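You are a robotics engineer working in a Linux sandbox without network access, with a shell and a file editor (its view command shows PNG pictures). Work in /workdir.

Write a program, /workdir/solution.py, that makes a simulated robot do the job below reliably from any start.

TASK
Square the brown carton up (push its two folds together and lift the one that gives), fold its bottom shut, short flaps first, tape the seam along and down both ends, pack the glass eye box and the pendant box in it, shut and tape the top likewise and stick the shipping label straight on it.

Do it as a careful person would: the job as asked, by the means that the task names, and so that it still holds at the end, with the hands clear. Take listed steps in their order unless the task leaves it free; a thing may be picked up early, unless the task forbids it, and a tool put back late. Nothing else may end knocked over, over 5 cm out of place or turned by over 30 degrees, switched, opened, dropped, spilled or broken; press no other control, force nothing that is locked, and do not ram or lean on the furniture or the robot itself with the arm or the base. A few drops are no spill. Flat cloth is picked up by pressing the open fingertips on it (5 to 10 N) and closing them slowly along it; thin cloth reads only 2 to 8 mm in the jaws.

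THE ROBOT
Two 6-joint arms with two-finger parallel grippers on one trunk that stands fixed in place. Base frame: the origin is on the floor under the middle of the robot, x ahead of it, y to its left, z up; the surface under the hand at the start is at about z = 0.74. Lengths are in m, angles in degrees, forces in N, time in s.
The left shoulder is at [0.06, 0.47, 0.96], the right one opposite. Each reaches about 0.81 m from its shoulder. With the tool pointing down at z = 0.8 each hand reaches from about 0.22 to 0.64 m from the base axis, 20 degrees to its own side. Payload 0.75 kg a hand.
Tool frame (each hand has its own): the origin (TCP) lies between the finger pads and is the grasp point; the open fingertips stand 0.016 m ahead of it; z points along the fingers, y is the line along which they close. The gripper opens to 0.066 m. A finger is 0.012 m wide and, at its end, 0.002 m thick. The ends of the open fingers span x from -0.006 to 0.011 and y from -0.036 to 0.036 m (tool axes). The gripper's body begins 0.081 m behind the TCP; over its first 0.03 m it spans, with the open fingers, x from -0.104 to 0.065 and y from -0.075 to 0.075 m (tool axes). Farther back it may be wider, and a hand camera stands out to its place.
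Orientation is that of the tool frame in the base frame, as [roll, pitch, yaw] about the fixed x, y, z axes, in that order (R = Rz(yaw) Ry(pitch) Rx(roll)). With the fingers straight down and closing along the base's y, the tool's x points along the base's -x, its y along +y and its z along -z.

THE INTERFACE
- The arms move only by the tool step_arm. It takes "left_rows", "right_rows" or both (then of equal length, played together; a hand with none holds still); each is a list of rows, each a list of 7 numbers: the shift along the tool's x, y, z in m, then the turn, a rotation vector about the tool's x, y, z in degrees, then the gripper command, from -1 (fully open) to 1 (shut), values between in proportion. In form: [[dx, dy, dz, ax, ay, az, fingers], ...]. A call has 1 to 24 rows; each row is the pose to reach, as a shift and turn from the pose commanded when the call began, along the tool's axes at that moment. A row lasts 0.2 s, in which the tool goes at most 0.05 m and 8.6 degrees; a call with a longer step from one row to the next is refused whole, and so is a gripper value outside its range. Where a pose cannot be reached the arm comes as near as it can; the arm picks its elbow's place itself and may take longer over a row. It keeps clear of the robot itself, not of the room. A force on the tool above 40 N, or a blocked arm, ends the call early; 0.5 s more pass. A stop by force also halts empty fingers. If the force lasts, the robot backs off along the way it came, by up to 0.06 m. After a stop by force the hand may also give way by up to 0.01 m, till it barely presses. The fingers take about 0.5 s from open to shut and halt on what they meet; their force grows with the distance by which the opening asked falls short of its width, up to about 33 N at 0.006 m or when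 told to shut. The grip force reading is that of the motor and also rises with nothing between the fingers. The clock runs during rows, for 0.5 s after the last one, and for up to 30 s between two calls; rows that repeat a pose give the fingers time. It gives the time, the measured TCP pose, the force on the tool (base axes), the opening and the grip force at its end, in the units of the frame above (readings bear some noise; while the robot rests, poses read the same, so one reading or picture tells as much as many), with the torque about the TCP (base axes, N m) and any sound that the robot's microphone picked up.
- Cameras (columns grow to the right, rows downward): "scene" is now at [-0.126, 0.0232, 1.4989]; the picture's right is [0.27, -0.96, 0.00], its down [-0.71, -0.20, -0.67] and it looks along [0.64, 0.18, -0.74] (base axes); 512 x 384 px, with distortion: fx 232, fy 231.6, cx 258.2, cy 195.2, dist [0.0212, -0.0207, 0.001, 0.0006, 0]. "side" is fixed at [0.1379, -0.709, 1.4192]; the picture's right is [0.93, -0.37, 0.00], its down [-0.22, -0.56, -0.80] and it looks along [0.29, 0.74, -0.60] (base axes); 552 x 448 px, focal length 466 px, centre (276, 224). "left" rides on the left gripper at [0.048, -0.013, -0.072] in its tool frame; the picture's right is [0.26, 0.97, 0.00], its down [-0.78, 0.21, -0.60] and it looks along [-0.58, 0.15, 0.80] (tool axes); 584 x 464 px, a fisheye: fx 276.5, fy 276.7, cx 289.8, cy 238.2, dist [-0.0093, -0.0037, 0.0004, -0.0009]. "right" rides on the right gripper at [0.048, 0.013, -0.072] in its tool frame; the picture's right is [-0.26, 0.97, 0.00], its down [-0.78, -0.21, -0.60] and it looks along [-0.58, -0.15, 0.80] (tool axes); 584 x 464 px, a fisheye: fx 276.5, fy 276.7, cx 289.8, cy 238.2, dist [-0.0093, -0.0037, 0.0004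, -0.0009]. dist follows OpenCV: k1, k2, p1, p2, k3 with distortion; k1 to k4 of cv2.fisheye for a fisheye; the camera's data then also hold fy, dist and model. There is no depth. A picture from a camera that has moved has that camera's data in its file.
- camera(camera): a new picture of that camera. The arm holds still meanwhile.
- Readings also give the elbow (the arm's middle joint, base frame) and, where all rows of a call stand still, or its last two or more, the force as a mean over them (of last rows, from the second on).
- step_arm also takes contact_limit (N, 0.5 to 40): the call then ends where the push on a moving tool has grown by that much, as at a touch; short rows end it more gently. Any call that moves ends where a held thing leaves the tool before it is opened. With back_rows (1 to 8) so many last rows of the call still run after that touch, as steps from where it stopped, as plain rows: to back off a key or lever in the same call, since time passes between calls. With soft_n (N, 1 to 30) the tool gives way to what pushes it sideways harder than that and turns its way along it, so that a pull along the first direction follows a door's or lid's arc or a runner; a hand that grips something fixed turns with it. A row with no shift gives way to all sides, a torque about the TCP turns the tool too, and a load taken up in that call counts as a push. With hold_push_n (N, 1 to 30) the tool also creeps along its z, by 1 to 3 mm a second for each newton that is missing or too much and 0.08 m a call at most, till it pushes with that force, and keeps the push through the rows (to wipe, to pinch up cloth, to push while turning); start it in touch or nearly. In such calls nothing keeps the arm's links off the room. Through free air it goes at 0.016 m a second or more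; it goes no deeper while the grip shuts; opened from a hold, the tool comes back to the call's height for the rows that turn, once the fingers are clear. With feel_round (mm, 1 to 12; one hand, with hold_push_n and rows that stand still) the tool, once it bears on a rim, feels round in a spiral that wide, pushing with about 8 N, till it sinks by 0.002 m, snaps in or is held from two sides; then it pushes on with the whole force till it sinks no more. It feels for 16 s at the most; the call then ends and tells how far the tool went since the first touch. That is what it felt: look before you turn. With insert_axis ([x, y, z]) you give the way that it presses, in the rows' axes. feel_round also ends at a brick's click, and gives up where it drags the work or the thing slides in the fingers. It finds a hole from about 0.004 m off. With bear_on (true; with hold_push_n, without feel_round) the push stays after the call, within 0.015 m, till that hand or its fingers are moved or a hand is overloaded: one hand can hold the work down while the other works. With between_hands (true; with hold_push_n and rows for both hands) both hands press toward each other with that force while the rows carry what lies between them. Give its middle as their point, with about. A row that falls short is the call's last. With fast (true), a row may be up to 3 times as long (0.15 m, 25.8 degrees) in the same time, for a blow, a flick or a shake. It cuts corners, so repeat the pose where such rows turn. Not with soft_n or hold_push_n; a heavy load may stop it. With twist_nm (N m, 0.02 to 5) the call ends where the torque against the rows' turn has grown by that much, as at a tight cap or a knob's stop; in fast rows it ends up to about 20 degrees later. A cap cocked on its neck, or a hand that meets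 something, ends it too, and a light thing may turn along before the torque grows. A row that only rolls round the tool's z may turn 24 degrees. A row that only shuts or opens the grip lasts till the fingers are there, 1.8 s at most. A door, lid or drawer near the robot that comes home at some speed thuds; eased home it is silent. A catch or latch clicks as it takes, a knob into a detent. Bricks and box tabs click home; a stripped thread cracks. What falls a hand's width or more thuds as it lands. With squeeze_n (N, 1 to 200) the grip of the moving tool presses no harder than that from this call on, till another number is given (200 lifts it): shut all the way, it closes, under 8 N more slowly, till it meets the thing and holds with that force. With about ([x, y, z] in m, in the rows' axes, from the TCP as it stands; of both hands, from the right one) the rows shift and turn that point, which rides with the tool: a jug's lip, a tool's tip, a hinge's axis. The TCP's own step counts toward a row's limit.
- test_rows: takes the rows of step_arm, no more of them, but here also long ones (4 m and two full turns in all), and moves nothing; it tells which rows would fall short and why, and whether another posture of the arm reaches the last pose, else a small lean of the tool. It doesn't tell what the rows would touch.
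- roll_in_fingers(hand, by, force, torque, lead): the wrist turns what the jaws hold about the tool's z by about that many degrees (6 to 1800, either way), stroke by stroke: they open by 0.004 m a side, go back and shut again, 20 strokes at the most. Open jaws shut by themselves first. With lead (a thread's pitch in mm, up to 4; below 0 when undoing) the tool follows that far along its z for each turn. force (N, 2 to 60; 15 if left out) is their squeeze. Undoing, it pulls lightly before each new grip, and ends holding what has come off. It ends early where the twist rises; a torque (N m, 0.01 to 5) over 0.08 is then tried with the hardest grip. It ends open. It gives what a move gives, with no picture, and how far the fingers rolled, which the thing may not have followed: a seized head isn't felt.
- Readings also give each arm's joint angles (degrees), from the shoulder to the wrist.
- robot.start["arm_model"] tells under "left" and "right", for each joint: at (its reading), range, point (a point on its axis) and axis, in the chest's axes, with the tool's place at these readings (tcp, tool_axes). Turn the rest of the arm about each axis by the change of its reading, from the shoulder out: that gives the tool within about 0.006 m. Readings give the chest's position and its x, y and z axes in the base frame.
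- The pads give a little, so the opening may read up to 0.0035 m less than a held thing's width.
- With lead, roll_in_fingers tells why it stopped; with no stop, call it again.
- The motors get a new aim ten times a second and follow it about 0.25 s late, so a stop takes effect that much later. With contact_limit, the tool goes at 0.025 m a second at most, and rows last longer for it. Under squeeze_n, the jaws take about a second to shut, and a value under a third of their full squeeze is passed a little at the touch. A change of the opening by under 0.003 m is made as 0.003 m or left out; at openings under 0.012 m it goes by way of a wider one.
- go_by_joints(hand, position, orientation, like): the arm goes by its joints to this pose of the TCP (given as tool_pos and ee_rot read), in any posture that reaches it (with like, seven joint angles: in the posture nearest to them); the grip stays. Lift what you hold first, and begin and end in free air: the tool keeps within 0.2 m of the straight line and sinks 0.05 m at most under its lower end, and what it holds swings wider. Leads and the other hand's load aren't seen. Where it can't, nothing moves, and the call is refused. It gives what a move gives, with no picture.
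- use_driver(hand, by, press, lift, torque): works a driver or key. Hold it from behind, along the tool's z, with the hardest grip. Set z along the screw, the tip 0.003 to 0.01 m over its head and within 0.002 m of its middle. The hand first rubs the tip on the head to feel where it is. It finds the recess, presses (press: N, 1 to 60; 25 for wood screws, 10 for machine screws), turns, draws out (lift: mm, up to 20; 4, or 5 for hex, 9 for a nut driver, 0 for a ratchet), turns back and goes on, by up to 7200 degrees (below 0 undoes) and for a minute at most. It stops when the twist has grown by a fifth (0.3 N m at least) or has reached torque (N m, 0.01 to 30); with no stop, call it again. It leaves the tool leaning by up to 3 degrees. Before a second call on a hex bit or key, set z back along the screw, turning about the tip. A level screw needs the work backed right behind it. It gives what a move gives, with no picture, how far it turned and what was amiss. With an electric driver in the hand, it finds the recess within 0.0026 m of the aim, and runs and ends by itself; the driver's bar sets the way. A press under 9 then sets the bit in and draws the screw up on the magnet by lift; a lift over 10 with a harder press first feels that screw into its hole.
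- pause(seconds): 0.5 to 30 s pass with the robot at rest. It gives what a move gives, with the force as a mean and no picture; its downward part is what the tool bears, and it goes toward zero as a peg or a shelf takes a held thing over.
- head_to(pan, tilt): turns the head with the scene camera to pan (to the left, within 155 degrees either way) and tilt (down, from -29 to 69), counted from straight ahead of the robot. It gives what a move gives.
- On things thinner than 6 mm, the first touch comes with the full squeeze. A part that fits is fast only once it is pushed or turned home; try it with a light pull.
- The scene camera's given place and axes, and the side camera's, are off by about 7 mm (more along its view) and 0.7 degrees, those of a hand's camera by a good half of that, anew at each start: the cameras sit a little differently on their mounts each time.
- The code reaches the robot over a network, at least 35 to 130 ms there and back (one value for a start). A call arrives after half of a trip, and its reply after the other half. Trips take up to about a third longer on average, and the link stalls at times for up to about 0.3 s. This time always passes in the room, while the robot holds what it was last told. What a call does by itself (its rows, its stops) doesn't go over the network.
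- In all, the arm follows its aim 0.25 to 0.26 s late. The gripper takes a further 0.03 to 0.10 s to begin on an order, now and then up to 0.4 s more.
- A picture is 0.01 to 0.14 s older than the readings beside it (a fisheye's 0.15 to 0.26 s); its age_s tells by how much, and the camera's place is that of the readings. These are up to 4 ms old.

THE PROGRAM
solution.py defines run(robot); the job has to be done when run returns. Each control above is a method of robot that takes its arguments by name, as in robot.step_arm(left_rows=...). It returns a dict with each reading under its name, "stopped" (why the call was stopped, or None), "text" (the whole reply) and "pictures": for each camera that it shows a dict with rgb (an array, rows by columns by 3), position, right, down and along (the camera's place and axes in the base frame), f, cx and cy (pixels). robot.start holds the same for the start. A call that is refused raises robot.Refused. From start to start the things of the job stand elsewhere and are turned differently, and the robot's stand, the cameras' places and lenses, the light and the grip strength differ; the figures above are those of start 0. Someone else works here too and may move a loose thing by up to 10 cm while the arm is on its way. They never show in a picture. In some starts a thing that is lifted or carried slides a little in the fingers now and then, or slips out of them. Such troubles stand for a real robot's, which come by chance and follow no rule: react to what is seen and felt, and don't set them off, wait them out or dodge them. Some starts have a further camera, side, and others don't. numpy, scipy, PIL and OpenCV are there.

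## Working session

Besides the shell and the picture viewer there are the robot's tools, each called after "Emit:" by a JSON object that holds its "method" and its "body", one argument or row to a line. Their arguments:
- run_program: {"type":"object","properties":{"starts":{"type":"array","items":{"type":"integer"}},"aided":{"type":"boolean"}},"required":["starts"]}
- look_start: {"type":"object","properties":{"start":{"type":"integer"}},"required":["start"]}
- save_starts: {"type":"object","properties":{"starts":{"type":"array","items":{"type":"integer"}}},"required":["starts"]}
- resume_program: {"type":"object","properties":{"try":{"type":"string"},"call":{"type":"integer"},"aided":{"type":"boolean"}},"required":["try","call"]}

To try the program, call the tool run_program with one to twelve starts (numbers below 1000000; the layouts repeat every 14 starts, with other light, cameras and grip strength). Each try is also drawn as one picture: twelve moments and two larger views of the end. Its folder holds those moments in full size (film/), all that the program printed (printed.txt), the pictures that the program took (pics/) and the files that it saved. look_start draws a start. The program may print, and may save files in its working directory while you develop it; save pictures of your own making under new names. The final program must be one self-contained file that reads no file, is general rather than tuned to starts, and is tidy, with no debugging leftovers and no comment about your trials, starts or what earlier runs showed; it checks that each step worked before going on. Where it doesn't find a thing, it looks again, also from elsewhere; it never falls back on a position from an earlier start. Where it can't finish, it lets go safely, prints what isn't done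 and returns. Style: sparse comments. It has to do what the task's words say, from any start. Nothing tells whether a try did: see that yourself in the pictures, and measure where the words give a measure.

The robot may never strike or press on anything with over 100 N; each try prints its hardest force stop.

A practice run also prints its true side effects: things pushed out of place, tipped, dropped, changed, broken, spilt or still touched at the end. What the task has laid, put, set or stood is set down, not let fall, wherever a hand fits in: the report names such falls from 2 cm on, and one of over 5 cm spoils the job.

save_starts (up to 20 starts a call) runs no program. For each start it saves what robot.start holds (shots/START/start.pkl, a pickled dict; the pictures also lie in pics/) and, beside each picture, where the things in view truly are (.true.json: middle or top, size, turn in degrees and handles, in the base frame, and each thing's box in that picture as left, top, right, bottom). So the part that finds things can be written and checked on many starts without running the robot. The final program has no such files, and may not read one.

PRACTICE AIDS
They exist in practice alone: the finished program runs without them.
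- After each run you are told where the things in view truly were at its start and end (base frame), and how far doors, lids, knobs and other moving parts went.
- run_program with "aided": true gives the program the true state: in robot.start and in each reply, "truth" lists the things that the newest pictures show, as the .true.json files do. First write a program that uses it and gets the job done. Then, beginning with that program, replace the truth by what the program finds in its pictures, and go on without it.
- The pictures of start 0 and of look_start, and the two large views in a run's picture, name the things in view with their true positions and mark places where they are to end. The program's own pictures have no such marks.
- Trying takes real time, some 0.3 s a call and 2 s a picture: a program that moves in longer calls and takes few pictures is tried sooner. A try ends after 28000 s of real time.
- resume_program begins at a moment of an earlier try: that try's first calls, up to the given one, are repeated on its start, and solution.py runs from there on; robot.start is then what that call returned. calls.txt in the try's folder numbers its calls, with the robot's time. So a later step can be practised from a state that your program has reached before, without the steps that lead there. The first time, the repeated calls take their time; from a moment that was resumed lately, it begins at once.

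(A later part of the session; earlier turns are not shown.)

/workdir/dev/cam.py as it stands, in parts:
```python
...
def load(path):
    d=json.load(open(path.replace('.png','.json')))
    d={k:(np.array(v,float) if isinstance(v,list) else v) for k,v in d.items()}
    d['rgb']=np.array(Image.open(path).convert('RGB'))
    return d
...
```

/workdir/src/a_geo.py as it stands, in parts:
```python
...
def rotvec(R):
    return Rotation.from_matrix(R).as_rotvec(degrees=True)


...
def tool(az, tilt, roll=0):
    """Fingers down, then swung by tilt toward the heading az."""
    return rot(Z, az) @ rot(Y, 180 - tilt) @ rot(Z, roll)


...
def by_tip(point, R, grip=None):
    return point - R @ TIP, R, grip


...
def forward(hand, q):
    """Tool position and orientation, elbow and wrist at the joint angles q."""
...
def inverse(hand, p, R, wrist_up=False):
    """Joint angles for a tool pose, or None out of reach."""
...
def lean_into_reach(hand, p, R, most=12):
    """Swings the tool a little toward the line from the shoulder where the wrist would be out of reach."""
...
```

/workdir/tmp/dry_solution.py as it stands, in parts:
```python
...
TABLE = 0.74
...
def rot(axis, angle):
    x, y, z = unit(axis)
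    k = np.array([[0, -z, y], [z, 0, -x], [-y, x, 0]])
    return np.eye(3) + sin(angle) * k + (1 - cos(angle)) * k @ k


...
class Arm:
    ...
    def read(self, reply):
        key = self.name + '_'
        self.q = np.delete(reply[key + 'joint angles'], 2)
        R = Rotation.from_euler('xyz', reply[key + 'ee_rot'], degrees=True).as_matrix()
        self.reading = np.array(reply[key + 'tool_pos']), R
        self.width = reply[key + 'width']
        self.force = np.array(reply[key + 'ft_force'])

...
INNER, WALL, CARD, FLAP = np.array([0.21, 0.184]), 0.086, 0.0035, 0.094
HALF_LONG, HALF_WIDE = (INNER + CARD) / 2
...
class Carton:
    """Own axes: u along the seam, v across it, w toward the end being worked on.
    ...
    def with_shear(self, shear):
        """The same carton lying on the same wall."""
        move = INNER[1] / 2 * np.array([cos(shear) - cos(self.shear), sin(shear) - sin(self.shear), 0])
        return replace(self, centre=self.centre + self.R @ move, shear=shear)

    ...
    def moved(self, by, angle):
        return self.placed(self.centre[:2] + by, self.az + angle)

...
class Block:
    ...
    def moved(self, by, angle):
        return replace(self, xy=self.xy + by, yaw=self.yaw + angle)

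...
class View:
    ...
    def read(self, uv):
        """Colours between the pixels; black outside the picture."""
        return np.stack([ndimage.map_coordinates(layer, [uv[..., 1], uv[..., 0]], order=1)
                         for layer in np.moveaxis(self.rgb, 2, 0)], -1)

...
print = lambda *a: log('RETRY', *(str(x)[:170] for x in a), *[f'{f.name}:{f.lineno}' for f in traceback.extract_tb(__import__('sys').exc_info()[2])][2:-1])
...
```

```bash
cd /workdir; grep -H "NOTE span" runs/099_start*/log.txt | cut -c6-60; sed -n '/^STEP 1 /,/^STEP 2 /p' runs/099_start2/log.txt | tail -n +25 | grep -v detour | cut -c1-175 | awk 'NR<=6 || /RETRY|SEE|span|ERROR|stopped|force/' | head -50; ls runs/099_start2 | head -20 | tr '\n' ' '
```

```text
099_start1/log.txt:  NOTE span 8.7
099_start10/log.txt:  NOTE span 9.7
099_start11/log.txt:  NOTE span 10.5
099_start13/log.txt:  NOTE span 6.8
099_start13/log.txt:  NOTE span 8.5
099_start17/log.txt:  NOTE span 8.0
099_start17/log.txt:  NOTE span 10.2
099_start17/log.txt:  NOTE span 11.2
099_start18/log.txt:  NOTE span 9.7
099_start2/log.txt:  NOTE span 5.8
099_start2/log.txt:  NOTE span 3.2
099_start2/log.txt:  NOTE span 2.6
099_start2/log.txt:  NOTE span 3.2
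099_start2/log.txt:  NOTE span 4.2
099_start23/log.txt:  NOTE span 9.7
099_start26/log.txt:  NOTE span 7.8
099_start26/log.txt:  NOTE span 11.1
099_start5/log.txt:  NOTE span 8.8
099_start6/log.txt:  NOTE span 9.4
099_start7/log.txt:  NOTE span 6.6
099_start7/log.txt:  NOTE span 9.5
RETRY the carton did not open; trying again
87 152s l(303,203,760) e0,0,-1 r0 F2,-2,-2 w0.0  
88 153s r(337,-209,769) e0,0,0 r0 F1,3,-3 w66.0  
89 155s l(303,213,819) e-1,2,-1 r0 F1,-1,-3 w0.0 r(325,-216,827) e0,0,-1 r0 F2,2,-2 w66.0  
90 158s l(300,330,1050) e0,1,2 r0 F0,-1,-1 w66.0 r(300,-330,1050) e0,0,1 r0 F0,0,-2 w66.0  
  SEE 91 s q0.84/0.64 (315,-11,747) az-90.5 sh2.0 L0 R0 F0 K0 | STALE e4,-4,0 a-2.5 TRUE sh2 L-1 R-0 F1 K-1 t0
  SEE 93 s q0.81/0.47 (315,-10,747) az-90.6 sh2.0 L0 R0 F0 K0 | STALE e4,-3,0 a-2.6 TRUE sh2 L-1 R-0 F1 K-1 t0
  NOTE span 3.2
RETRY the carton did not open; trying again
  SEE 116 s q0.82/0.63 (310,-12,747) az-90.9 sh2.0 L0 R0 F0 K0 | STALE e-2,-6,0 a-2.9 TRUE sh2 L-1 R-0 F1 K0 t0
  SEE 118 s q0.79/0.47 (310,-12,747) az-90.9 sh2.0 L0 R0 F0 K0 | STALE e-2,-5,0 a-2.9 TRUE sh2 L-1 R-0 F1 K0 t0
  NOTE span 2.6
RETRY the carton did not open; trying again
  SEE 141 s q0.80/0.62 (304,-14,747) az-91.2 sh2.0 L0 R0 F0 K0 | STALE e-7,-7,0 a-3.2 TRUE sh2 L0 R-0 F-0 K0 t0
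  SEE 144 s q0.78/0.46 (304,-14,747) az-91.2 sh2.0 L0 R0 F0 K0 | STALE e-7,-7,0 a-3.2 TRUE sh2 L0 R-0 F-0 K0 t0
  NOTE span 3.2
161 273s l(302,182,758) e0,0,0 r0 F-1,0,0 w0.0 r(313,-204,764) e0,0,0 r0 F0,0,0 w66.0  stopped in row 9 (right hand): the force on the tool passed its limit at 42 N (the readi
RETRY stopped in row 9 (right hand): the force on the tool passed its limit at 42 N (the readings are from after the stop); the commanded pose is now the measured one; trying 
  SEE 168 s q0.80/0.62 (305,-21,747) az-93.0 sh2.0 L0 R0 F0 K0 | STALE e-7,-15,0 a-5.0 TRUE sh2 L0 R-0 F0 K0 t0
  SEE 171 s q0.78/0.46 (305,-21,747) az-93.1 sh2.0 L0 R0 F0 K0 | STALE e-7,-14,0 a-5.1 TRUE sh2 L0 R-0 F0 K0 t0
  NOTE span 4.2
188 314s l(311,175,758) e0,0,0 r0 F0,1,0 w0.0 r(306,-211,765) e0,0,0 r0 F-1,-1,0 w66.0  stopped in row 9 (right hand): the force on the tool passed its limit at 42 N (the read
ERROR Trouble('stopped in row 9 (right hand): the force on the tool passed its limit at 42 N (the readings are from after the stop); the commanded pose is now the measured one
after0.pkl calls.txt film film.png guess005.pkl guess034.pkl guess062.pkl guess063.pkl guess064.pkl guess065.pkl guess066.pkl guess068.pkl guess091.pkl guess093.pkl guess116.pkl guess118.pkl guess141.pkl guess144.pkl guess168.pkl guess171.pkl 
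```

```bash
cd /workdir; ls runs/099_start2/film runs/099_start2/pics | tr '\n' ' ' | cut -c1-900; echo; sed -n '/^STEP 1 /,/^STEP 2 /p' runs/099_start2/log.txt | grep -E "^(10[0-9]|11[01]|12[5-9]|13[0-6]) " | cut -c1-150; cat tmp/pk.py
```

```text
runs/099_start2/film: 00_0s.png 01_16s.png 02_44s.png 03_62s.png 04_91s.png 05_122s.png 06_133s.png 07_158s.png 08_199s.png 09_230s.png 10_277s.png 11_314s.png  runs/099_start2/pics: 000_left.json 000_left.png 000_right.json 000_right.png 000_scene.json 000_scene.png 000_side.json 000_side.png 005_scene.json 005_scene.png 006_scene.json 006_scene.png 010_left.json 010_left.png 014_left.json 014_left.png 017_left.json 017_left.png 022_left.json 022_left.png 026_left.json 026_left.png 029_left.json 029_left.png 033_left.json 033_left.png 037_left.json 037_left.png 041_scene.json 041_scene.png 045_right.json 045_right.png 049_right.json 049_right.png 052_right.json 052_right.png 057_right.json 057_right.png 061_right.json 061_right.png 064_right.json 064_right.png 068_right.json 068_right.png 072_right.json 072_right.png 076_scene.json 076_scene.png 077_scene.json 077_scene.png 078_scene.js

100 173s r(330,-213,770) e-2,0,0 r0 F0,0,1 w66.0  
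101 174s r(330,-213,767) e-2,0,-1 r0 F0,0,1 w66.0  
102 175s r(330,-213,764) e-1,0,1 r0 F-2,-1,9 w66.0  
103 176s r(330,-213,761) e-1,0,4 r0 F-8,-6,24 w66.0  
104 177s l(309,200,757) e2,0,0 r0 F3,-2,-4 w0.0 r(330,-211,766) e3,3,2 r0 F0,1,-2 w66.0  
105 178s l(309,195,756) e2,-1,1 r0 F1,-2,-3 w0.0 r(330,-199,765) e1,1,1 r0 F-2,-3,1 w66.0  
106 180s l(304,187,754) e10,4,3 r1 F-3,10,12 w0.0 r(325,-191,765) e6,-6,0 r1 F-3,-8,8 w66.0  
107 181s r(325,-190,781) e4,-8,-2 r1 F0,-6,-4 w66.0  
108 184s l(295,173,754) e19,15,3 r3 F-1,18,16 w0.0 r(317,-176,781) e10,-23,-6 r3 F-3,-18,2 w66.0  
109 186s l(301,182,761) e5,9,-2 r1 F2,5,0 w0.0 r(323,-177,822) e4,-16,-9 r3 F-2,-9,-8 w66.0  
110 188s l(295,173,754) e17,15,3 r2 F-3,21,22 w0.0 r(317,-177,765) e7,-22,0 r3 F-6,-20,26 w66.0  
111 190s l(309,202,760) e1,0,0 r0 F2,-3,-3 w0.0 r(330,-211,769) e0,0,0 r0 F2,3,-2 w66.0  
125 214s r(323,-215,770) e-1,-1,-1 r0 F-1,0,2 w66.0  
126 215s r(323,-215,767) e-2,-1,-1 r0 F0,-1,2 w66.0  
127 216s r(323,-215,764) e-2,-2,1 r0 F-4,-2,12 w66.0  
128 217s r(323,-215,761) e-2,-2,4 r0 F-11,-8,27 w66.0  
129 218s l(305,198,757) e0,-1,0 r0 F3,-3,-2 w0.0 r(323,-213,766) e1,1,2 r0 F1,0,-3 w66.0  
130 220s l(305,193,756) e1,1,1 r0 F0,2,3 w0.0 r(323,-201,765) e2,2,1 r0 F-2,-2,0 w66.0  
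131 221s l(300,185,754) e8,4,3 r1 F-3,11,11 w0.0 r(319,-193,765) e5,-5,0 r1 F-3,-8,5 w66.0  
132 222s r(319,-192,781) e3,-7,-3 r1 F0,-7,-4 w66.0  
133 225s l(289,168,754) e21,17,3 r3 F-1,20,17 w0.0 r(310,-176,781) e9,-25,-7 r4 F-2,-19,2 w66.0  
134 227s l(297,181,761) e6,9,-1 r1 F2,5,0 w0.0 r(317,-179,821) e4,-16,-10 r3 F-1,-8,-8 w66.0  
135 230s l(289,168,754) e20,17,3 r3 F-4,22,25 w0.0 r(310,-177,765) e9,-23,0 r4 F-6,-22,30 w66.0  
136 232s l(305,200,760) e0,0,0 r0 F3,-3,-2 w0.0 r(323,-213,769) e0,0,0 r0 F1,1,-2 w66.0  
# pk.py cols scale x0,y0,x1,y1 run:n ... -> tmp/m.png
import sys,pickle,numpy as np,cv2
from PIL import Image,ImageDraw
cols,k=int(sys.argv[1]),float(sys.argv[2]); b=list(map(int,sys.argv[3].split(','))); ims=[]
for a in sys.argv[4:]:
    run,ns=a.split(':')
    for n in ns.split(','):
        p=pickle.load(open(f'/workdir/runs/{run}/see{int(n):03d}.pkl','rb'))[0]; im=np.array(p['rgb'])
        if im.shape[1]==512: im=im[b[1]:b[3],b[0]:b[2]]; im=cv2.resize(im,None,fx=k,fy=k,interpolation=cv2.INTER_CUBIC)
        else: s=(b[2]-b[0])*k/im.shape[1]; im=cv2.resize(im,None,fx=s,fy=s,interpolation=cv2.INTER_AREA)
        im=Image.fromarray(im); ImageDraw.Draw(im).text((3,3),f'{run[9:]}:{n}',fill=(255,0,0)); ims.append(im)
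w=max(i.width for i in ims);h=max(i.height for i in ims); W=Image.new('RGB',(w*min(cols,len(ims)),h*((len(ims)+cols-1)//cols)))
for i,m in enumerate(ims): W.paste(m,(i%cols*w,i//cols*h))
W.save('/workdir/tmp/m.png')
```

View /workdir/runs/099_start2/film.png

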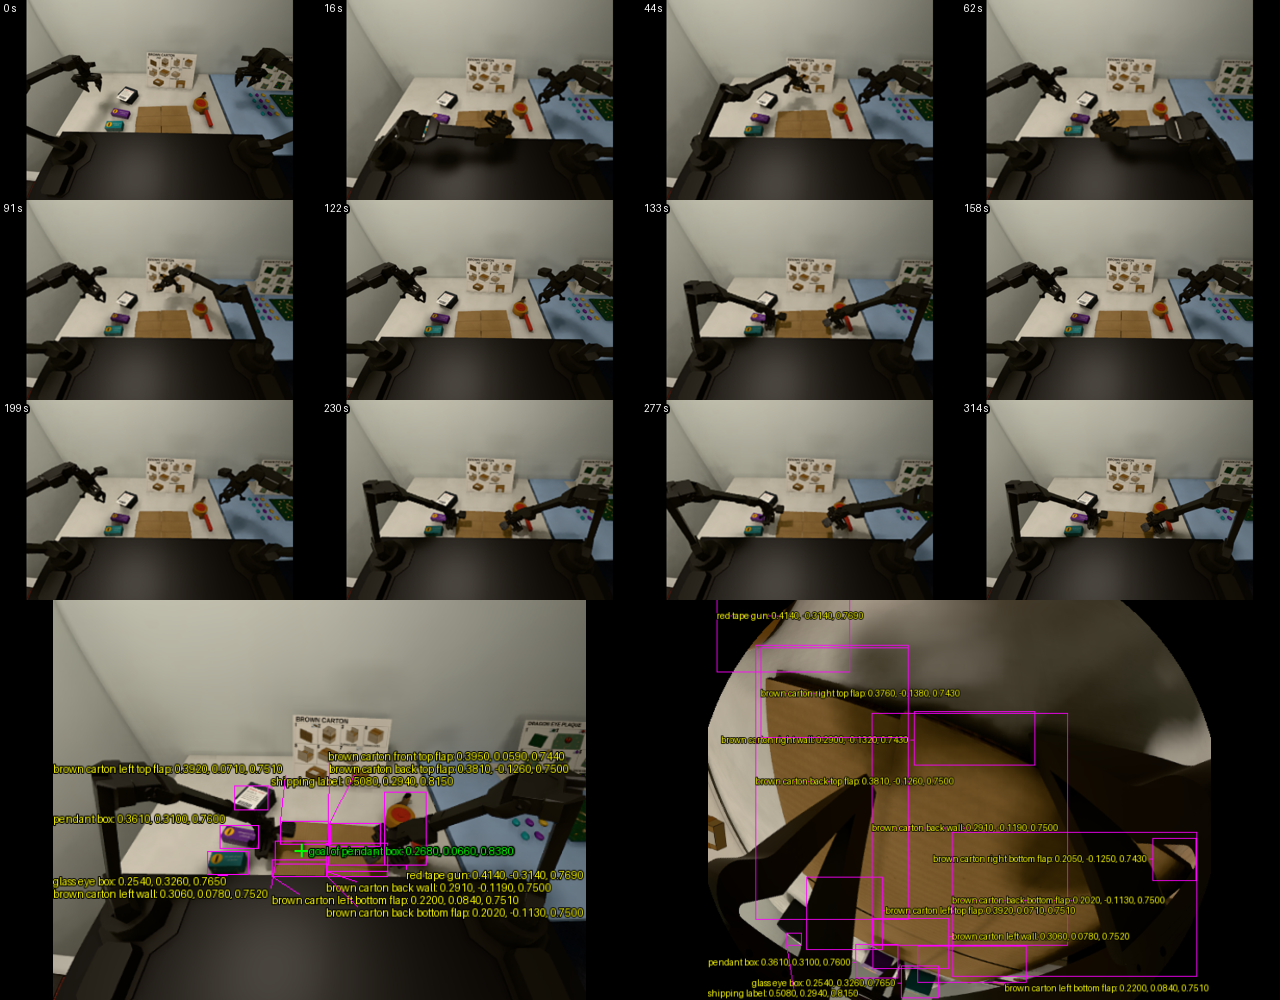

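```bash
cd /workdir; grep -n "PLATFORM" src/a_geo.py; python3 - <<'E'
import pickle,json,glob
for s in range(14):
    f=glob.glob(f'shots/{s}/pics/*scene.true.json')
    T=json.load(open(f[0]))
    T=T if isinstance(T,list) else T.get('things',T)
    d={t['name']:t for t in T}
    g=lambda n:[round(1000*x) for x in d[n]['centre'][:2]] if n in d else None
    print(s,g('brown carton'),round(d['brown carton']['yaw']),'gun',g('red tape gun'),'label',g('shipping label'),g('pendant box'),g('glass eye box'),[ (n,g(n)) for n in d if 'carton' not in n and n not in('red tape gun','shipping label','pendant box','glass eye box','label feeder')][:2])
E
for s in 17 26; do echo == $s;  sed -n '/^STEP 1 /,/^STEP 2 /p' runs/099_start$s/log.txt | grep -B3 -A2 "stopped in" | grep -v detour | cut -c1-170 | head -24; done
```

```text
150:PLATFORM = np.array([-0.11, 0, 0.733]), np.eye(3), (0.6, 1.4, 0.2)
0 [412, -28] -90 gun None label [510, 180] [402, 206] [297, 156] []
1 [390, -9] -88 gun None label [579, 175] [423, 271] [313, 257] []
2 [308, 85] -88 gun [414, -314] label [508, 294] [361, 310] [254, 326] [('clay scale', [525, -780])]
3 [408, -42] -76 gun None label [559, 195] [402, 176] [307, 154] []
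4 [392, -62] -97 gun None label [530, 163] [407, 163] [315, 233] []
5 [437, -6] -107 gun [519, -350] label [575, 215] [446, 246] [294, 199] []
6 [439, -40] -80 gun None label [496, 182] [383, 211] [301, 217] []
7 [412, -28] -90 gun None label [510, 180] [386, 237] [280, 204] []
8 [412, -28] -90 gun None label [510, 180] [400, 180] [313, 259] []
9 [362, -28] -90 gun [424, -426] label [460, 180] [298, 153] [260, 268] [('leaflet', [759, -120])]
10 [446, -42] -91 gun None label [560, 180] [450, 180] [362, 175] []
11 [502, -60] -90 gun None label [533, 218] [440, 172] [341, 203] []
12 [412, -28] -90 gun [474, -426] label [510, 180] [400, 180] [290, 163] [('leaflet', [809, -120])]
13 [362, 72] -90 gun [424, -326] label [460, 280] [349, 300] [262, 275] []
== 17
82 142s l(361,45,754) e17,16,3 r2 F-5,17,14 w0.0 r(477,-272,784) e19,-37,0 r2 F3,-13,0 w65.9  
83 145s l(366,52,761) e7,12,-4 r2 F1,2,0 w0.0 r(479,-277,824) e10,-23,-1 r1 F2,-6,-3 w65.9  
  NOTE span 8.0
84 148s l(388,40,757) e0,0,0 r0 F-4,8,6 w0.0 r(463,-324,877) e0,0,0 r0 F-2,-3,1 w65.9  stopped in row 14 (left hand): the force on the tool passed its limit at 40 N (the 
RETRY stopped in row 14 (left hand): the force on the tool passed its limit at 40 N (the readings are from after the stop); the commanded pose is now the measured one; tr
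85 150s l(388,40,757) e4,3,4 r1 F-2,4,0 w0.0  
86 151s r(463,-324,877) e-1,1,0 r0 F1,-3,-2 w65.9  
--
107 183s l(374,22,754) e25,22,3 r3 F-5,17,12 w0.0 r(456,-305,784) e14,-33,0 r2 F0,-15,1 w65.9  
108 185s l(381,31,761) e12,14,-4 r2 F3,2,0 w0.0 r(458,-309,825) e8,-19,-1 r1 F1,-8,-3 w65.9  
  NOTE span 10.2
109 189s l(403,15,757) e0,0,0 r0 F-1,1,2 w0.0 r(449,-346,887) e0,0,0 r0 F0,-2,2 w65.9  stopped in row 16 (left hand): the force on the tool passed its limit at 40 N (the 
RETRY stopped in row 16 (left hand): the force on the tool passed its limit at 40 N (the readings are from after the stop); the commanded pose is now the measured one; tr
110 191s l(403,15,757) e7,2,2 r0 F1,2,-1 w0.0  
111 192s r(449,-346,887) e-1,-1,1 r0 F1,-1,-2 w65.9  
== 26
83 143s l(381,58,754) e29,26,3 r3 F-2,18,10 w0.0 r(422,-275,783) e9,-29,-3 r2 F-3,-15,2 w66.0  
84 146s l(389,69,761) e12,17,-4 r2 F5,3,-2 w0.0 r(425,-277,823) e7,-19,-2 r1 F-1,-7,-2 w66.0  
  NOTE span 7.8
85 151s l(410,36,758) e0,0,0 r0 F-2,2,4 w0.0 r(432,-313,904) e0,0,0 r0 F1,-2,1 w66.0  stopped in row 22 (left hand): the force on the tool passed its limit at 40 N (the r
RETRY stopped in row 22 (left hand): the force on the tool passed its limit at 40 N (the readings are from after the stop); the commanded pose is now the measured one; tr
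86 152s l(410,36,758) e5,3,0 r0 F-1,2,-1 w0.0  
87 154s r(432,-313,904) e2,1,3 r0 F0,-2,-2 w66.0  
```

```bash
cd /workdir; cat src/a_geo.py | sed -n 1,158p; cat src/dry.py | cut -c1-260
```

```text
"""Squares up a flat carton, shuts and tapes its bottom, packs it, shuts and tapes its top and labels it."""
from contextlib import suppress
from copy import copy
from dataclasses import dataclass, field, replace
from itertools import cycle, product

import cv2
import numpy as np
from scipy import ndimage
from scipy.optimize import least_squares
from scipy.spatial.transform import Rotation

X, Y, Z = np.eye(3)
SIDE = {'left': 1.0, 'right': -1.0}
TABLE = 0.74
OPEN, SHUT = -1.0, 1.0


class Trouble(Exception):
    """A step did not work."""


# ---------------------------------------------------------------- geometry

def unit(v):
    return np.asarray(v, float) / np.linalg.norm(v)


def turn(vector):
    return Rotation.from_rotvec(vector, degrees=True).as_matrix()


def rot(axis, angle):
    x, y, z = unit(axis)
    k = np.array([[0, -z, y], [z, 0, -x], [-y, x, 0]])
    return np.eye(3) + sin(angle) * k + (1 - cos(angle)) * k @ k


def rotvec(R):
    return Rotation.from_matrix(R).as_rotvec(degrees=True)


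def sin(angle):
    return np.sin(np.radians(angle))


def cos(angle):
    return np.cos(np.radians(angle))


def heading(v):
    return np.degrees(np.arctan2(v[1], v[0]))


def wrap(angle, period=360, around=0):
    return (angle - around + period / 2) % period - period / 2 + around


def mix(a, b, t):
    return np.asarray(a) * (1 - t) + np.asarray(b) * t


def frame(z, y):
    z = unit(z)
    y = unit(y - z * (y @ z))
    return np.c_[np.cross(y, z), y, z]


def tool(az, tilt, roll=0):
    """Fingers down, then swung by tilt toward the heading az."""
    return rot(Z, az) @ rot(Y, 180 - tilt) @ rot(Z, roll)


TIP = np.array([0.0025, 0, 0.016])


def by_tip(point, R, grip=None):
    return point - R @ TIP, R, grip


def jaws(width):
    return 1 - width / 0.033


# ---------------------------------------------------------------- the arms

LIMITS = np.array([[-175, 175], [-104, 70], [2, 178], [-175, 175], [-105, 126], [-175, 175.0]])
UPPER_ARM, FOREARM, HAND, WRIST_REACH = np.array([0.05955, 0, 0.3]), 0.3, 0.1997, 0.599


def shoulder(hand):
    return np.array([0.06, 0.47 * SIDE[hand], 0.96])


def forward(hand, q):
    """Tool position and orientation, elbow and wrist at the joint angles q."""
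    s = -SIDE[hand]
    upper = rot(Z, s * q[0]) @ rot(Y, q[1])
    fore = upper @ rot(Y, q[2])
    R = fore @ rot(Z, s * q[3]) @ rot(Y, q[4]) @ rot(Z, s * q[5])
    elbow = shoulder(hand) + upper @ UPPER_ARM
    wrist = elbow + FOREARM * fore[:, 2]
    return wrist + HAND * R[:, 2], R, elbow, wrist


def inverse(hand, p, R, wrist_up=False):
    """Joint angles for a tool pose, or None out of reach."""
    s = -SIDE[hand]
    w = p - HAND * R[:, 2] - shoulder(hand)
    a, crank = np.linalg.norm(UPPER_ARM), np.arctan2(UPPER_ARM[0], UPPER_ARM[2])
    c = (w @ w - a * a - FOREARM ** 2) / (2 * a * FOREARM)
    if abs(c) > 1:
        return None
    bend = np.arccos(c)
    lift = np.arctan2(np.hypot(w[0], w[1]), w[2]) - np.arctan2(FOREARM * np.sin(bend), a + FOREARM * c) - crank
    az = np.arctan2(w[1], w[0])
    M = (rot(Z, np.degrees(az)) @ rot(Y, np.degrees(lift + bend + crank))).T @ R
    k = -1 if wrist_up else 1
    return np.degrees([s * az, lift, bend + crank, s * np.arctan2(k * M[1, 2], k * M[0, 2]),
                       k * np.arccos(np.clip(M[2, 2], -1, 1)), s * np.arctan2(k * M[2, 1], -k * M[2, 0])])


def lean_into_reach(hand, p, R, most=12):
    """Swings the tool a little toward the line from the shoulder where the wrist would be out of reach."""
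    way = p - shoulder(hand)
    length = np.linalg.norm(way)
    allowed = np.arccos(np.clip((length ** 2 + HAND ** 2 - WRIST_REACH ** 2) / (2 * length * HAND), -1, 1))
    excess = np.degrees(np.arccos(np.clip(way @ R[:, 2] / length, -1, 1)) - allowed)
    return R if excess <= 0 else rot(np.cross(R[:, 2], way), min(excess, most)) @ R


def joint_margin(q):
    return -99 if q is None else min((q - LIMITS[:, 0]).min(), (LIMITS[:, 1] - q).min(), abs(q[4]) - 2)


def box_points(low, high, gap):
    grid = [np.linspace(a, b, int(np.ceil((b - a) / gap)) + 1) for a, b in zip(low, high)]
    P = np.stack(np.meshgrid(*grid), -1).reshape(-1, 3)
    return P[(np.isclose(P, low) | np.isclose(P, high)).any(1)]


def box_distance(P, centre, R, size):
    d = np.abs((P - centre) @ R) - np.asarray(size) / 2
    return np.linalg.norm(np.maximum(d, 0), axis=-1) + np.minimum(d.max(-1), 0)


# Rail, motor, the two cameras and the wrist, in tool millimetres.
HAND_PARTS = [((-28, -75, -94), (25, 75, -67)), ((-38, -30, -132), (15, 30, -94)), ((-104, -25, -111), (-60, 25, -85)),
              ((-125, -25, -130), (-60, 25, -111)), ((40, -28, -88), (65, 28, -66)), ((-22, -22, -200), (22, 22, -132))]
PLATFORM = np.array([-0.11, 0, 0.733]), np.eye(3), (0.6, 1.4, 0.2)
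HAND_BODY = np.vstack([box_points(low, high, 20) for low, high in HAND_PARTS]) / 1000


def hand_points(p, R, grip):
    fingers = [(x, side * (16.5 * (1 - grip) + y), 16 - 61 * t) for t in np.linspace(0, 1, 6) for side in (-1, 1)
               for x in np.linspace(-3.5 - 23.5 * t, 8.5 + 21.5 * t, 3) for y in (0, 2 + 25 * t)]
    return p + np.vstack([HAND_BODY, np.array(fingers) / 1000]) @ R.T

#!/usr/bin/env python3
import sys,os,pickle,json,glob,numpy as np
os.makedirs('/workdir/tmp/dry',exist_ok=True); os.chdir('/workdir/tmp/dry')
G={'__name__':'__main__'}; exec(compile(open(sys.argv[2]).read(),'solution.py','exec'),G); globals().update({k:v for k,v in G.items() if not k.startswith('__') and k!='print'})
start=int(sys.argv[1])
GUNS={0:(0.474,-0.426,10),1:(0.58,-0.384,-1),3:(0.574,-0.44,9)}
if os.path.exists('/workdir/src/guns.json'): GUNS.update({int(k):v for k,v in json.load(open('/workdir/src/guns.json')).items()})
GP=np.vstack([box_points(np.array([-153,-25,-15]),np.array([-31,-3,15]),20),[(34+54*cos(a),8+54*sin(a),z) for a in range(0,360,20) for z in (-29,29)],[(142.5+11*cos(a),-51.5+11*sin(a),z) for a in range(0,360,45) for z in (-27,27)]])/1000-[0.1425,-0.0515,0.002]
NAMES='survey square_up set_creases take_near_flaps stand_up flip turn_over fold_short_flaps fold_long_flaps to_tape_spot slide_to half_turn take_gun bring_gun lay_tape put_gun_back pick_box put_box_in take_label stick_label'.split()
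class Fake:
    class Refused(Exception): pass
    def __init__(s):
        s.o=pickle.load(open(f'/workdir/shots/{start}/start.pkl','rb')); s.T={}; s.worst={}; s.step=''
        for f in glob.glob(f'/workdir/shots/{start}/pics/*.true.json'):
            for t in json.load(open(f))['things']: s.T[t['name']]=t
        if 'red tape gun' not in s.T:
            g=GUNS.get(start,GUNS[0]); s.T['red tape gun']={'name':'red tape gun','centre':[g[0],g[1],0.769],'size':[0.307,0.125,0.058],'yaw':g[2]}
        s.raw={h:(np.array(s.o[h+'_tool_pos']),Rotation.from_euler('xyz',s.o[h+'_ee_rot'],degrees=True).as_matrix()) for h in SIDE}; s.g={h:-1 for h in SIDE}; s.n=0
        if CFG.get('state'):
            st=pickle.load(open('/workdir/runs/'+CFG['state'],'rb')); s.raw={h:a['sent'] for h,a in st['arms'].items()}; s.g={h:a['grip'] for h,a in st['arms'].items()}; s.T.update({k:v for k,v in st['T'].items() if 'gun' not in k}); s.n=st['n']
        s.up={h:bool(CFG.get('state')) and st['arms'][h]['wrist_up'] for h in SIDE}; s.q={h:inverse(h,*s.raw[h],s.up[h]) for h in SIDE}; s.rows=0; s.start=s.read(); s.n-=1
    def read(s,why=None):
        s.n+=1; o=dict(s.o); o.update(stopped=why,text='heard: rip'+(' snap' if getattr(getattr(s,'job',0),'corner',(0,0))[1]==0.06 else ''),truth=list(s.T.values()),clock=s.rows*0.2+s.n*0.6)
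        for h,(p,R) in s.raw.items():
            q=s.q[h]+(s.sag(h) if hasattr(s,'job') else 0); p,R=forward(h,q)[:2]
            o[h+'_tool_pos']=p; o[h+'_ee_rot']=Rotation.from_matrix(R).as_euler('xyz',degrees=True); o[h+'_joint angles']=np.insert(q,2,0); o[h+'_width']=max(0.033*(1-s.g[h]),0.022)
        o['pictures']={c:None for c in('left','right','scene','side')}
        return o
    def sag(s,h):
        tcp,_,e,w=forward(h,s.q[h]); load=sum(k*np.hypot(*(a-shoulder(h))[:2]) for k,a in((8.8,e),(8.8,w),(4.9,tcp))); return np.array([0,0.15+0.1*load,0.5,0,0,0])
    def note(s,k,v,lim):
        if v<lim and v<s.worst.get((s.step,k),(99,))[0]: s.worst[s.step,k]=(v,s.n+1)
    def step_arm(s,**kw):
        names=[f.name for f in traceback.extract_stack()]; known=[x for x in names if x in NAMES]; s.step=s.step.split(':')[0]+':'+(known[-1] if known else '')
        P={}; n=len(kw.get('left_rows') or kw.get('right_rows')); base=dict(s.raw); job=s.job; s.rows+=n
        for i in range(n):
            for h in SIDE:
                if h+'_rows' in kw:
                    r=kw[h+'_rows'][i]; p0,R0=base[h]; p=p0+R0@r[:3]; R=R0@turn(r[3:6]); w=rotvec(s.raw[h][1].T@R)
                    if np.linalg.norm(p-s.raw[h][0])>0.05 or np.linalg.norm(w)>8.6: s.note(h+' ROWLONG',-1,0)
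                    s.raw[h]=(p,R); s.g[h]=r[6]; q=inverse(h,p,R,s.up[h])
                    s.note(h+' jump',-np.abs(q-s.q[h]).max(),-22); s.q[h]=q
                    s.note(h+' j6',abs(q[4]),8); s.note(h+' j4',q[2],24); s.note(h+' j5',175-abs(q[3]),6); s.note(h+' j7',175-abs(q[5]),6)
                a=job.rig.arms[h]; p,R=a.pose(s.q[h]+s.sag(h)); P[h]=hand_points(p,R,s.g[h]); w=forward(h,s.q[h])[3]
                held=h=='right' and job.armed and p[2]>0.83
                if held: P[h]=np.vstack([P[h],p+R@ROLLER_IN_HAND+GP@(R@GUN_IN_HAND).T])
                if h+'_rows' not in kw: continue
                s.note(h+' table',(P[h][:,2].min()-0.74)*1000,6); s.note(h+' platform',1000*box_distance(np.vstack([P[h],w-[0,0,0.03]]),[-0.11,0,0.733],np.eye(3),[0.6,1.4,0.2]).min(),10)
                for k,t in job.things.items():
                    if not(h=='right' and k=='tape gun' and any(z in s.step for z in('gun','lay'))): s.note(h+' '+k,1000*min(box_distance(P[h],*b).min() for b in t.panels()),8)
                if 'leaflet' in s.T: t=s.T['leaflet']; s.note(h+' leaflet',1000*box_distance(P[h],t['centre'],rot(Z,t['yaw']),t['size']).min(),8)
                if job.carton and CFG.get('cc'): s.note(h+' body-carton',1000*min(box_distance(P[h][:len(HAND_BODY)],*b).min() for b in job.carton.panels()),5)
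            if np.linalg.norm(s.raw['left'][0]-s.raw['right'][0])<0.45: s.note('hands',1000*np.linalg.norm(P['left'][:,None]-P['right'],axis=-1).min(),18)
            if 'contact_limit' in kw and i==n*45//100: return s.read(f"stopped in row {i+1} (x): row's line")
        return s.read()
    def go_by_joints(s,hand,position,orientation,like):
        s.up[hand]=like[5]<0; s.raw[hand]=np.array(position),Rotation.from_euler('xyz',orientation,degrees=True).as_matrix(); s.q[hand]=inverse(hand,*s.raw[hand],s.up[hand]); return s.read()
    def camera(s,camera): return s.read()
    def pause(s,seconds): return s.read()
    def head_to(s,**k): return s.read()
f=Fake(); G['run'](f); out={}
for (st,k),(v,n) in f.worst.items(): out.setdefault(st,[]).append(f'{k.replace("left","L").replace("right","R")}={v:.0f}@{n}')
print(f'[{start}] calls {f.n} t {f.rows*0.2+f.n*0.6:.0f}',*[f"\n  {st}: "+', '.join(v) for st,v in out.items()])
```

```bash
cd /workdir; cat > tmp/t1.py <<'E'
import sys,glob
exec(''.join(open(f).read() for f in sorted(glob.glob('/workdir/src/[a-d]_*.py'))))
np.set_printoptions(precision=0,suppress=True)
def J(h,q):
    p0,R0=forward(h,q)[:2]; C=[]
    for i in range(6):
        p,R=forward(h,q+0.01*np.eye(6)[i])[:2]; C.append(np.r_[(p-p0),np.radians(rotvec(R@R0.T))]/np.radians(0.01))
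    return np.array(C).T
for c0,az in (((0.43,-0.131),-76),((0.412,-0.12),-90),((0.502,-0.152),-90),((0.312,-0.007),-88)):
  flat=Carton(np.array([*c0,TABLE+HALF_WIDE+CARD/2]),az,90).with_shear(90).with_shear(2); flat.centre[:2]=c0
  print(c0)
  for angle in (22,35,42,50,60,75,90):
    carton=flat.with_shear(90); t,(x,y,_)=np.clip((angle-25)/40,0,1),carton.centre
    c=carton.moved(t*np.array([np.clip(x,0.36,0.42)-x,np.clip(-0.17-y,-0.11,0)]),t*(-90-carton.az))
    Q=rot(Z,c.az); p=np.array([*c.centre[:2],TABLE])+Q@[-0.1125,-0.008,0.005]
    p,R,_=by_tip(p,Q@tool(0,np.interp(angle,(35,90),(12,56))))
    R2=lean_into_reach('left',p,R); q=inverse('left',p,R2)
    Ji=np.linalg.inv(J('left',q)).T
    print(angle,1000*p,q,'lean',round(np.linalg.norm(rotvec(R2@R.T))),'N/Nm',np.linalg.norm(Ji[:3],axis=0))
E
python3 tmp/t1.py
```

```text
(0.43, -0.131)
22 [373.  66. 761.] [ 50.  41.  89.   8.  40. -32.] lean 0 N/Nm [2. 3. 5. 1. 3. 3.]
35 [379.  41. 761.] [ 51.  45.  81.   8.  44. -34.] lean 0 N/Nm [2. 3. 6. 1. 4. 2.]
42 [384.  24. 761.] [ 51.  46.  80.  14.  40. -41.] lean 0 N/Nm [2. 3. 6. 1. 3. 3.]
50 [389.   5. 761.] [ 50.  47.  80.  23.  36. -52.] lean 0 N/Nm [2. 4. 6. 2. 3. 4.]
60 [396. -19. 760.] [ 49.  50.  77.  38.  33. -67.] lean 0 N/Nm [2. 4. 6. 3. 3. 5.]
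75 [400. -30. 758.] [ 47.  51.  80.  67.  31. -98.] lean 0 N/Nm [2. 4. 6. 5. 2. 6.]
90 [400. -27. 756.] [  44.   53.   85.   96.   37. -127.] lean 0 N/Nm [2. 3. 5. 5. 1. 6.]
(0.412, -0.12)
22 [404.  85. 761.] [ 45.  43.  85.  12.  45. -53.] lean 0 N/Nm [2. 3. 6. 1. 3. 2.]
35 [404.  58. 761.] [ 47.  46.  78.  11.  48. -50.] lean 0 N/Nm [2. 4. 6. 1. 4. 2.]
42 [404.  40. 761.] [ 47.  47.  78.  17.  43. -54.] lean 0 N/Nm [2. 4. 6. 1. 3. 3.]
50 [404.  20. 761.] [ 47.  47.  78.  26.  39. -61.] lean 0 N/Nm [2. 4. 6. 2. 3. 3.]
60 [404.  -5. 760.] [ 47.  49.  78.  39.  35. -72.] lean 0 N/Nm [2. 4. 6. 3. 3. 5.]
75 [404. -16. 758.] [  45.   50.   82.   69.   32. -101.] lean 0 N/Nm [2. 3. 6. 5. 2. 6.]
90 [404. -14. 756.] [  43.   52.   87.   96.   38. -129.] lean 0 N/Nm [2. 3. 5. 5. 1. 6.]
(0.502, -0.152)
22 [494.  53. 761.] [ 41.  61.  49.  10.  63. -53.] lean 0 N/Nm [ 2.  5. 10.  1.  5.  2.]
35 [474.  26. 761.] [ 44.  62.  47.  10.  64. -49.] lean 0 N/Nm [ 2.  6. 11.  1.  6.  2.]
42 [459.   8. 761.] [ 45.  59.  53.  15.  56. -52.] lean 0 N/Nm [2. 5. 9. 1. 5. 2.]
50 [443. -12. 761.] [ 46.  57.  59.  22.  49. -56.] lean 0 N/Nm [2. 4. 8. 2. 4. 3.]
60 [422. -37. 760.] [ 48.  56.  64.  34.  40. -64.] lean 0 N/Nm [2. 4. 7. 3. 4. 4.]
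75 [412. -48. 758.] [ 47.  55.  73.  61.  33. -90.] lean 0 N/Nm [2. 4. 6. 5. 2. 6.]
90 [412. -46. 756.] [  45.   56.   78.   91.   36. -121.] lean 0 N/Nm [2. 4. 6. 5. 1. 6.]
(0.312, -0.007)
22 [297. 198. 761.] [ 44.  23. 125.  21.  24. -62.] lean 0 N/Nm [3. 4. 4. 3. 3. 5.]
35 [311. 171. 761.] [ 46.  26. 119.  18.  27. -58.] lean 0 N/Nm [3. 3. 4. 2. 3. 4.]
42 [320. 153. 761.] [ 45.  28. 117.  30.  25. -70.] lean 0 N/Nm [3. 3. 4. 4. 3. 5.]
50 [331. 133. 761.] [ 43.  30. 115.  46.  24. -86.] lean 0 N/Nm [3. 3. 4. 5. 3. 7.]
60 [345. 107. 760.] [  42.   33.  112.   65.   26. -106.] lean 0 N/Nm [3. 3. 4. 7. 2. 7.]
75 [352.  97. 758.] [  39.   37.  114.   93.   33. -135.] lean 0 N/Nm [3. 3. 4. 6. 1. 6.]
90 [352.  99. 756.] [  35.   41.  116.  109.   46. -154.] lean 0 N/Nm [3. 3. 4. 4. 1. 5.]
```

```bash
cd /workdir; for s in 1 5 7 10 13 18; do echo == $s; sed -n '/^STEP 6 /,/^STEP 7 /p;/^STEP 8 /,/^STEP 9 /p;/^STEP 15 /,/^STEP 16 /p' runs/099_start$s/log.txt | grep -E "SEE|STEP" | sed -E 's/ *SEE [0-9]+ s q[0-9./]+ \(([0-9-]+),([0-9-]+),[0-9]+\) az([-0-9.]+) .*\| (STALE )?(e[-0-9,]+ a[-0-9.]+).*/\1,\2:\3/' | uniq | tr '\n' ' ' | cut -c1-700; echo; done
```

```text
== 1
STEP 6 half_turn 387,-77:-43.3 374,-75:-80.7 374,-74:-81.0 370,-75:-172.8 370,-75:-173.1 373,-74:-221.1 373,-75:-40.8 STEP 7 tape_half STEP 8 turn_over 372,-74:-41.2 374,-75:-80.4 374,-74:-80.7 374,-72:-88.7 374,-72:-88.8 409,-97:-89.1 409,-97:-89.2 371,-57:-89.0 STEP 9 <lambda> STEP 15 half_turn 387,-76:-43.6 375,-75:-81.3 374,-74:-81.4 371,-76:-172.7 372,-75:-173.1 370,-75:-222.4 371,-76:-42.3 STEP 16 tape_half 

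== 5
STEP 6 half_turn 385,-77:-44.1 373,-76:-81.4 373,-76:-81.1 371,-76:-171.9 371,-76:-172.6 371,-75:-221.0 371,-75:-220.9 372,-75:-221.2 372,-76:-40.8 STEP 7 tape_half STEP 8 turn_over 372,-77:-41.3 372,-75:-80.8 371,-74:-80.7 372,-73:-89.7 372,-74:-89.8 406,-93:-89.6 406,-92:-90.1 372,-62:-90.9 STEP 9 <lambda> STEP 15 half_turn 387,-79:-43.9 377,-75:-81.8 376,-73:-81.7 374,-75:-173.0 374,-75:-173.4 372,-76:-222.2 374,-77:-41.9 STEP 16 tape_half 

== 7
STEP 6 half_turn 385,-75:-43.6 373,-76:-80.6 372,-74:-80.9 369,-75:-171.6 369,-75:-172.3 372,-76:-220.5 372,-75:-220.6 373,-76:-220.6 373,-75:-220.7 372,-75:-220.7 373,-75:-220.8 372,-75:-220.9 372,-75:-220.5 

== 10
STEP 6 half_turn 385,-77:-43.8 373,-76:-81.2 373,-75:-81.3 370,-76:-172.1 362,-77:-172.9 369,-76:-220.2 369,-75:-220.3 370,-75:-220.7 370,-75:-220.8 370,-75:-221.1 370,-74:-221.0 370,-74:-220.9 

== 13
STEP 6 half_turn 381,-75:-43.8 372,-79:-80.6 371,-77:-80.2 370,-78:-171.1 369,-78:-171.5 370,-78:-221.7 369,-80:-43.3 STEP 7 tape_half STEP 8 turn_over 370,-79:-41.8 371,-78:-81.6 371,-77:-81.7 372,-75:-89.0 372,-76:-88.8 405,-98:-88.5 406,-99:-88.5 369,-63:-89.4 STEP 9 <lambda> STEP 15 half_turn 384,-77:-45.4 374,-77:-82.2 374,-76:-82.4 374,-77:-172.9 373,-77:-173.1 372,-79:-222.0 372,-79:-42.2 STEP 16 tape_half 

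== 18
STEP 6 half_turn 385,-74:-43.1 374,-76:-82.1 374,-75:-82.1 372,-75:-173.0 373,-75:-173.5 374,-76:-220.1 372,-75:-220.8 373,-74:-222.2 375,-75:-42.0 STEP 7 tape_half STEP 8 turn_over 375,-76:-41.9 375,-76:-81.3 373,-69:-80.8 376,-73:-89.0 375,-73:-88.6 410,-95:-87.4 410,-94:-87.4 374,-61:-89.5 STEP 9 <lambda> STEP 15 half_turn 386,-77:-43.1 378,-75:-82.4 378,-73:-82.3 374,-76:-173.2 375,-75:-173.8 372,-76:-221.8 372,-76:-41.8 STEP 16 tape_half 
```

```bash
cd /workdir/src; cat sub.py; cat ../tmp/wall.py | head -40 | cut -c1-220; cat ../tmp/tv.sh
```

```text
def sub(f,a,b,n=1):
    f='/workdir/src/'+f; s=open(f).read(); assert s.count(a)>=1,(f,a); open(f,'w').write(s.replace(a,b) if n==0 else s.replace(a,b,n))
def between(f,a,b,new):
    f='/workdir/src/'+f; s=open(f).read(); i=s.index(a); j=s.index(b,i); open(f,'w').write(s[:i]+new+s[j:])
# wall.py run n,n : rectified end wall (+u) and top from hand pictures -> tmp/m.png
import sys,pickle,glob,numpy as np,cv2
from PIL import Image,ImageDraw
src=''.join(open(f).read() for f in sorted(glob.glob('/workdir/src/[a-d]_*.py'))); exec(src)
dev=open('/workdir/src/z_dev.py').read(); exec(dev[dev.index('def true_carton'):dev.index('def true_block')])
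ims=[]
for a in sys.argv[1:]:
  run,ns=a.split(':')
  for n in ns.split(','):
    pic,T,head,arms=pickle.load(open(f'/workdir/runs/{run}/see{int(n):03d}.pkl','rb'))
    arm=Arm('right'); arm.q,arm.cal,arm.reading,arm.width=arms['right']
    v=View(pic,arm); v.correct(arm.cal); t=T['brown carton']
    c=true_carton(T,Carton(np.array([*TAPE]+[t['centre'][2]]) if (TAPE:=(0.375,-0.075)) else 0,-43.5))
    s,vv=np.mgrid[0.06:-0.09:-0.0005,-0.05:0.05:0.0005]
    P=np.where((s<0)[...,None],np.stack([0*s+0.1085,vv,s],-1),np.stack([0.1085-s,vv,0*s+0.00175],-1))
    rgb=v.read(v.pixels(c.centre+(P+[0,0,WALL/2])@c.R.T)); im=Image.fromarray(np.uint8(np.clip(rgb/np.percentile(rgb,98),0,1)*255)); d=ImageDraw.Draw(im)
    for k in range(-80,60,20): d.line([(0,120-2*k),(12,120-2*k)],fill=(0,0,255)); d.text((14,115-2*k),str(k),fill=(0,0,255))
    d.text((120,3),f'{run[9:]}:{n}',fill=(255,0,0)); ims.append(im)
cols=min(6,len(ims)); W=Image.new('RGB',(202*cols,302*((len(ims)+cols-1)//cols)))
for i,m in enumerate(ims): W.paste(m,(i%cols*202,i//cols*302))
W.save('/workdir/tmp/m.png')
#!/bin/bash
A=""; for d in "$@"; do V=$(grep TAPEVIEW /workdir/runs/$d/log.txt | awk '{print $3}' | tr '\n' ',' | sed 's/,$//'); [ -n "$V" ] && A="$A $d:$V"; done; python3 /workdir/tmp/wall.py $A
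```

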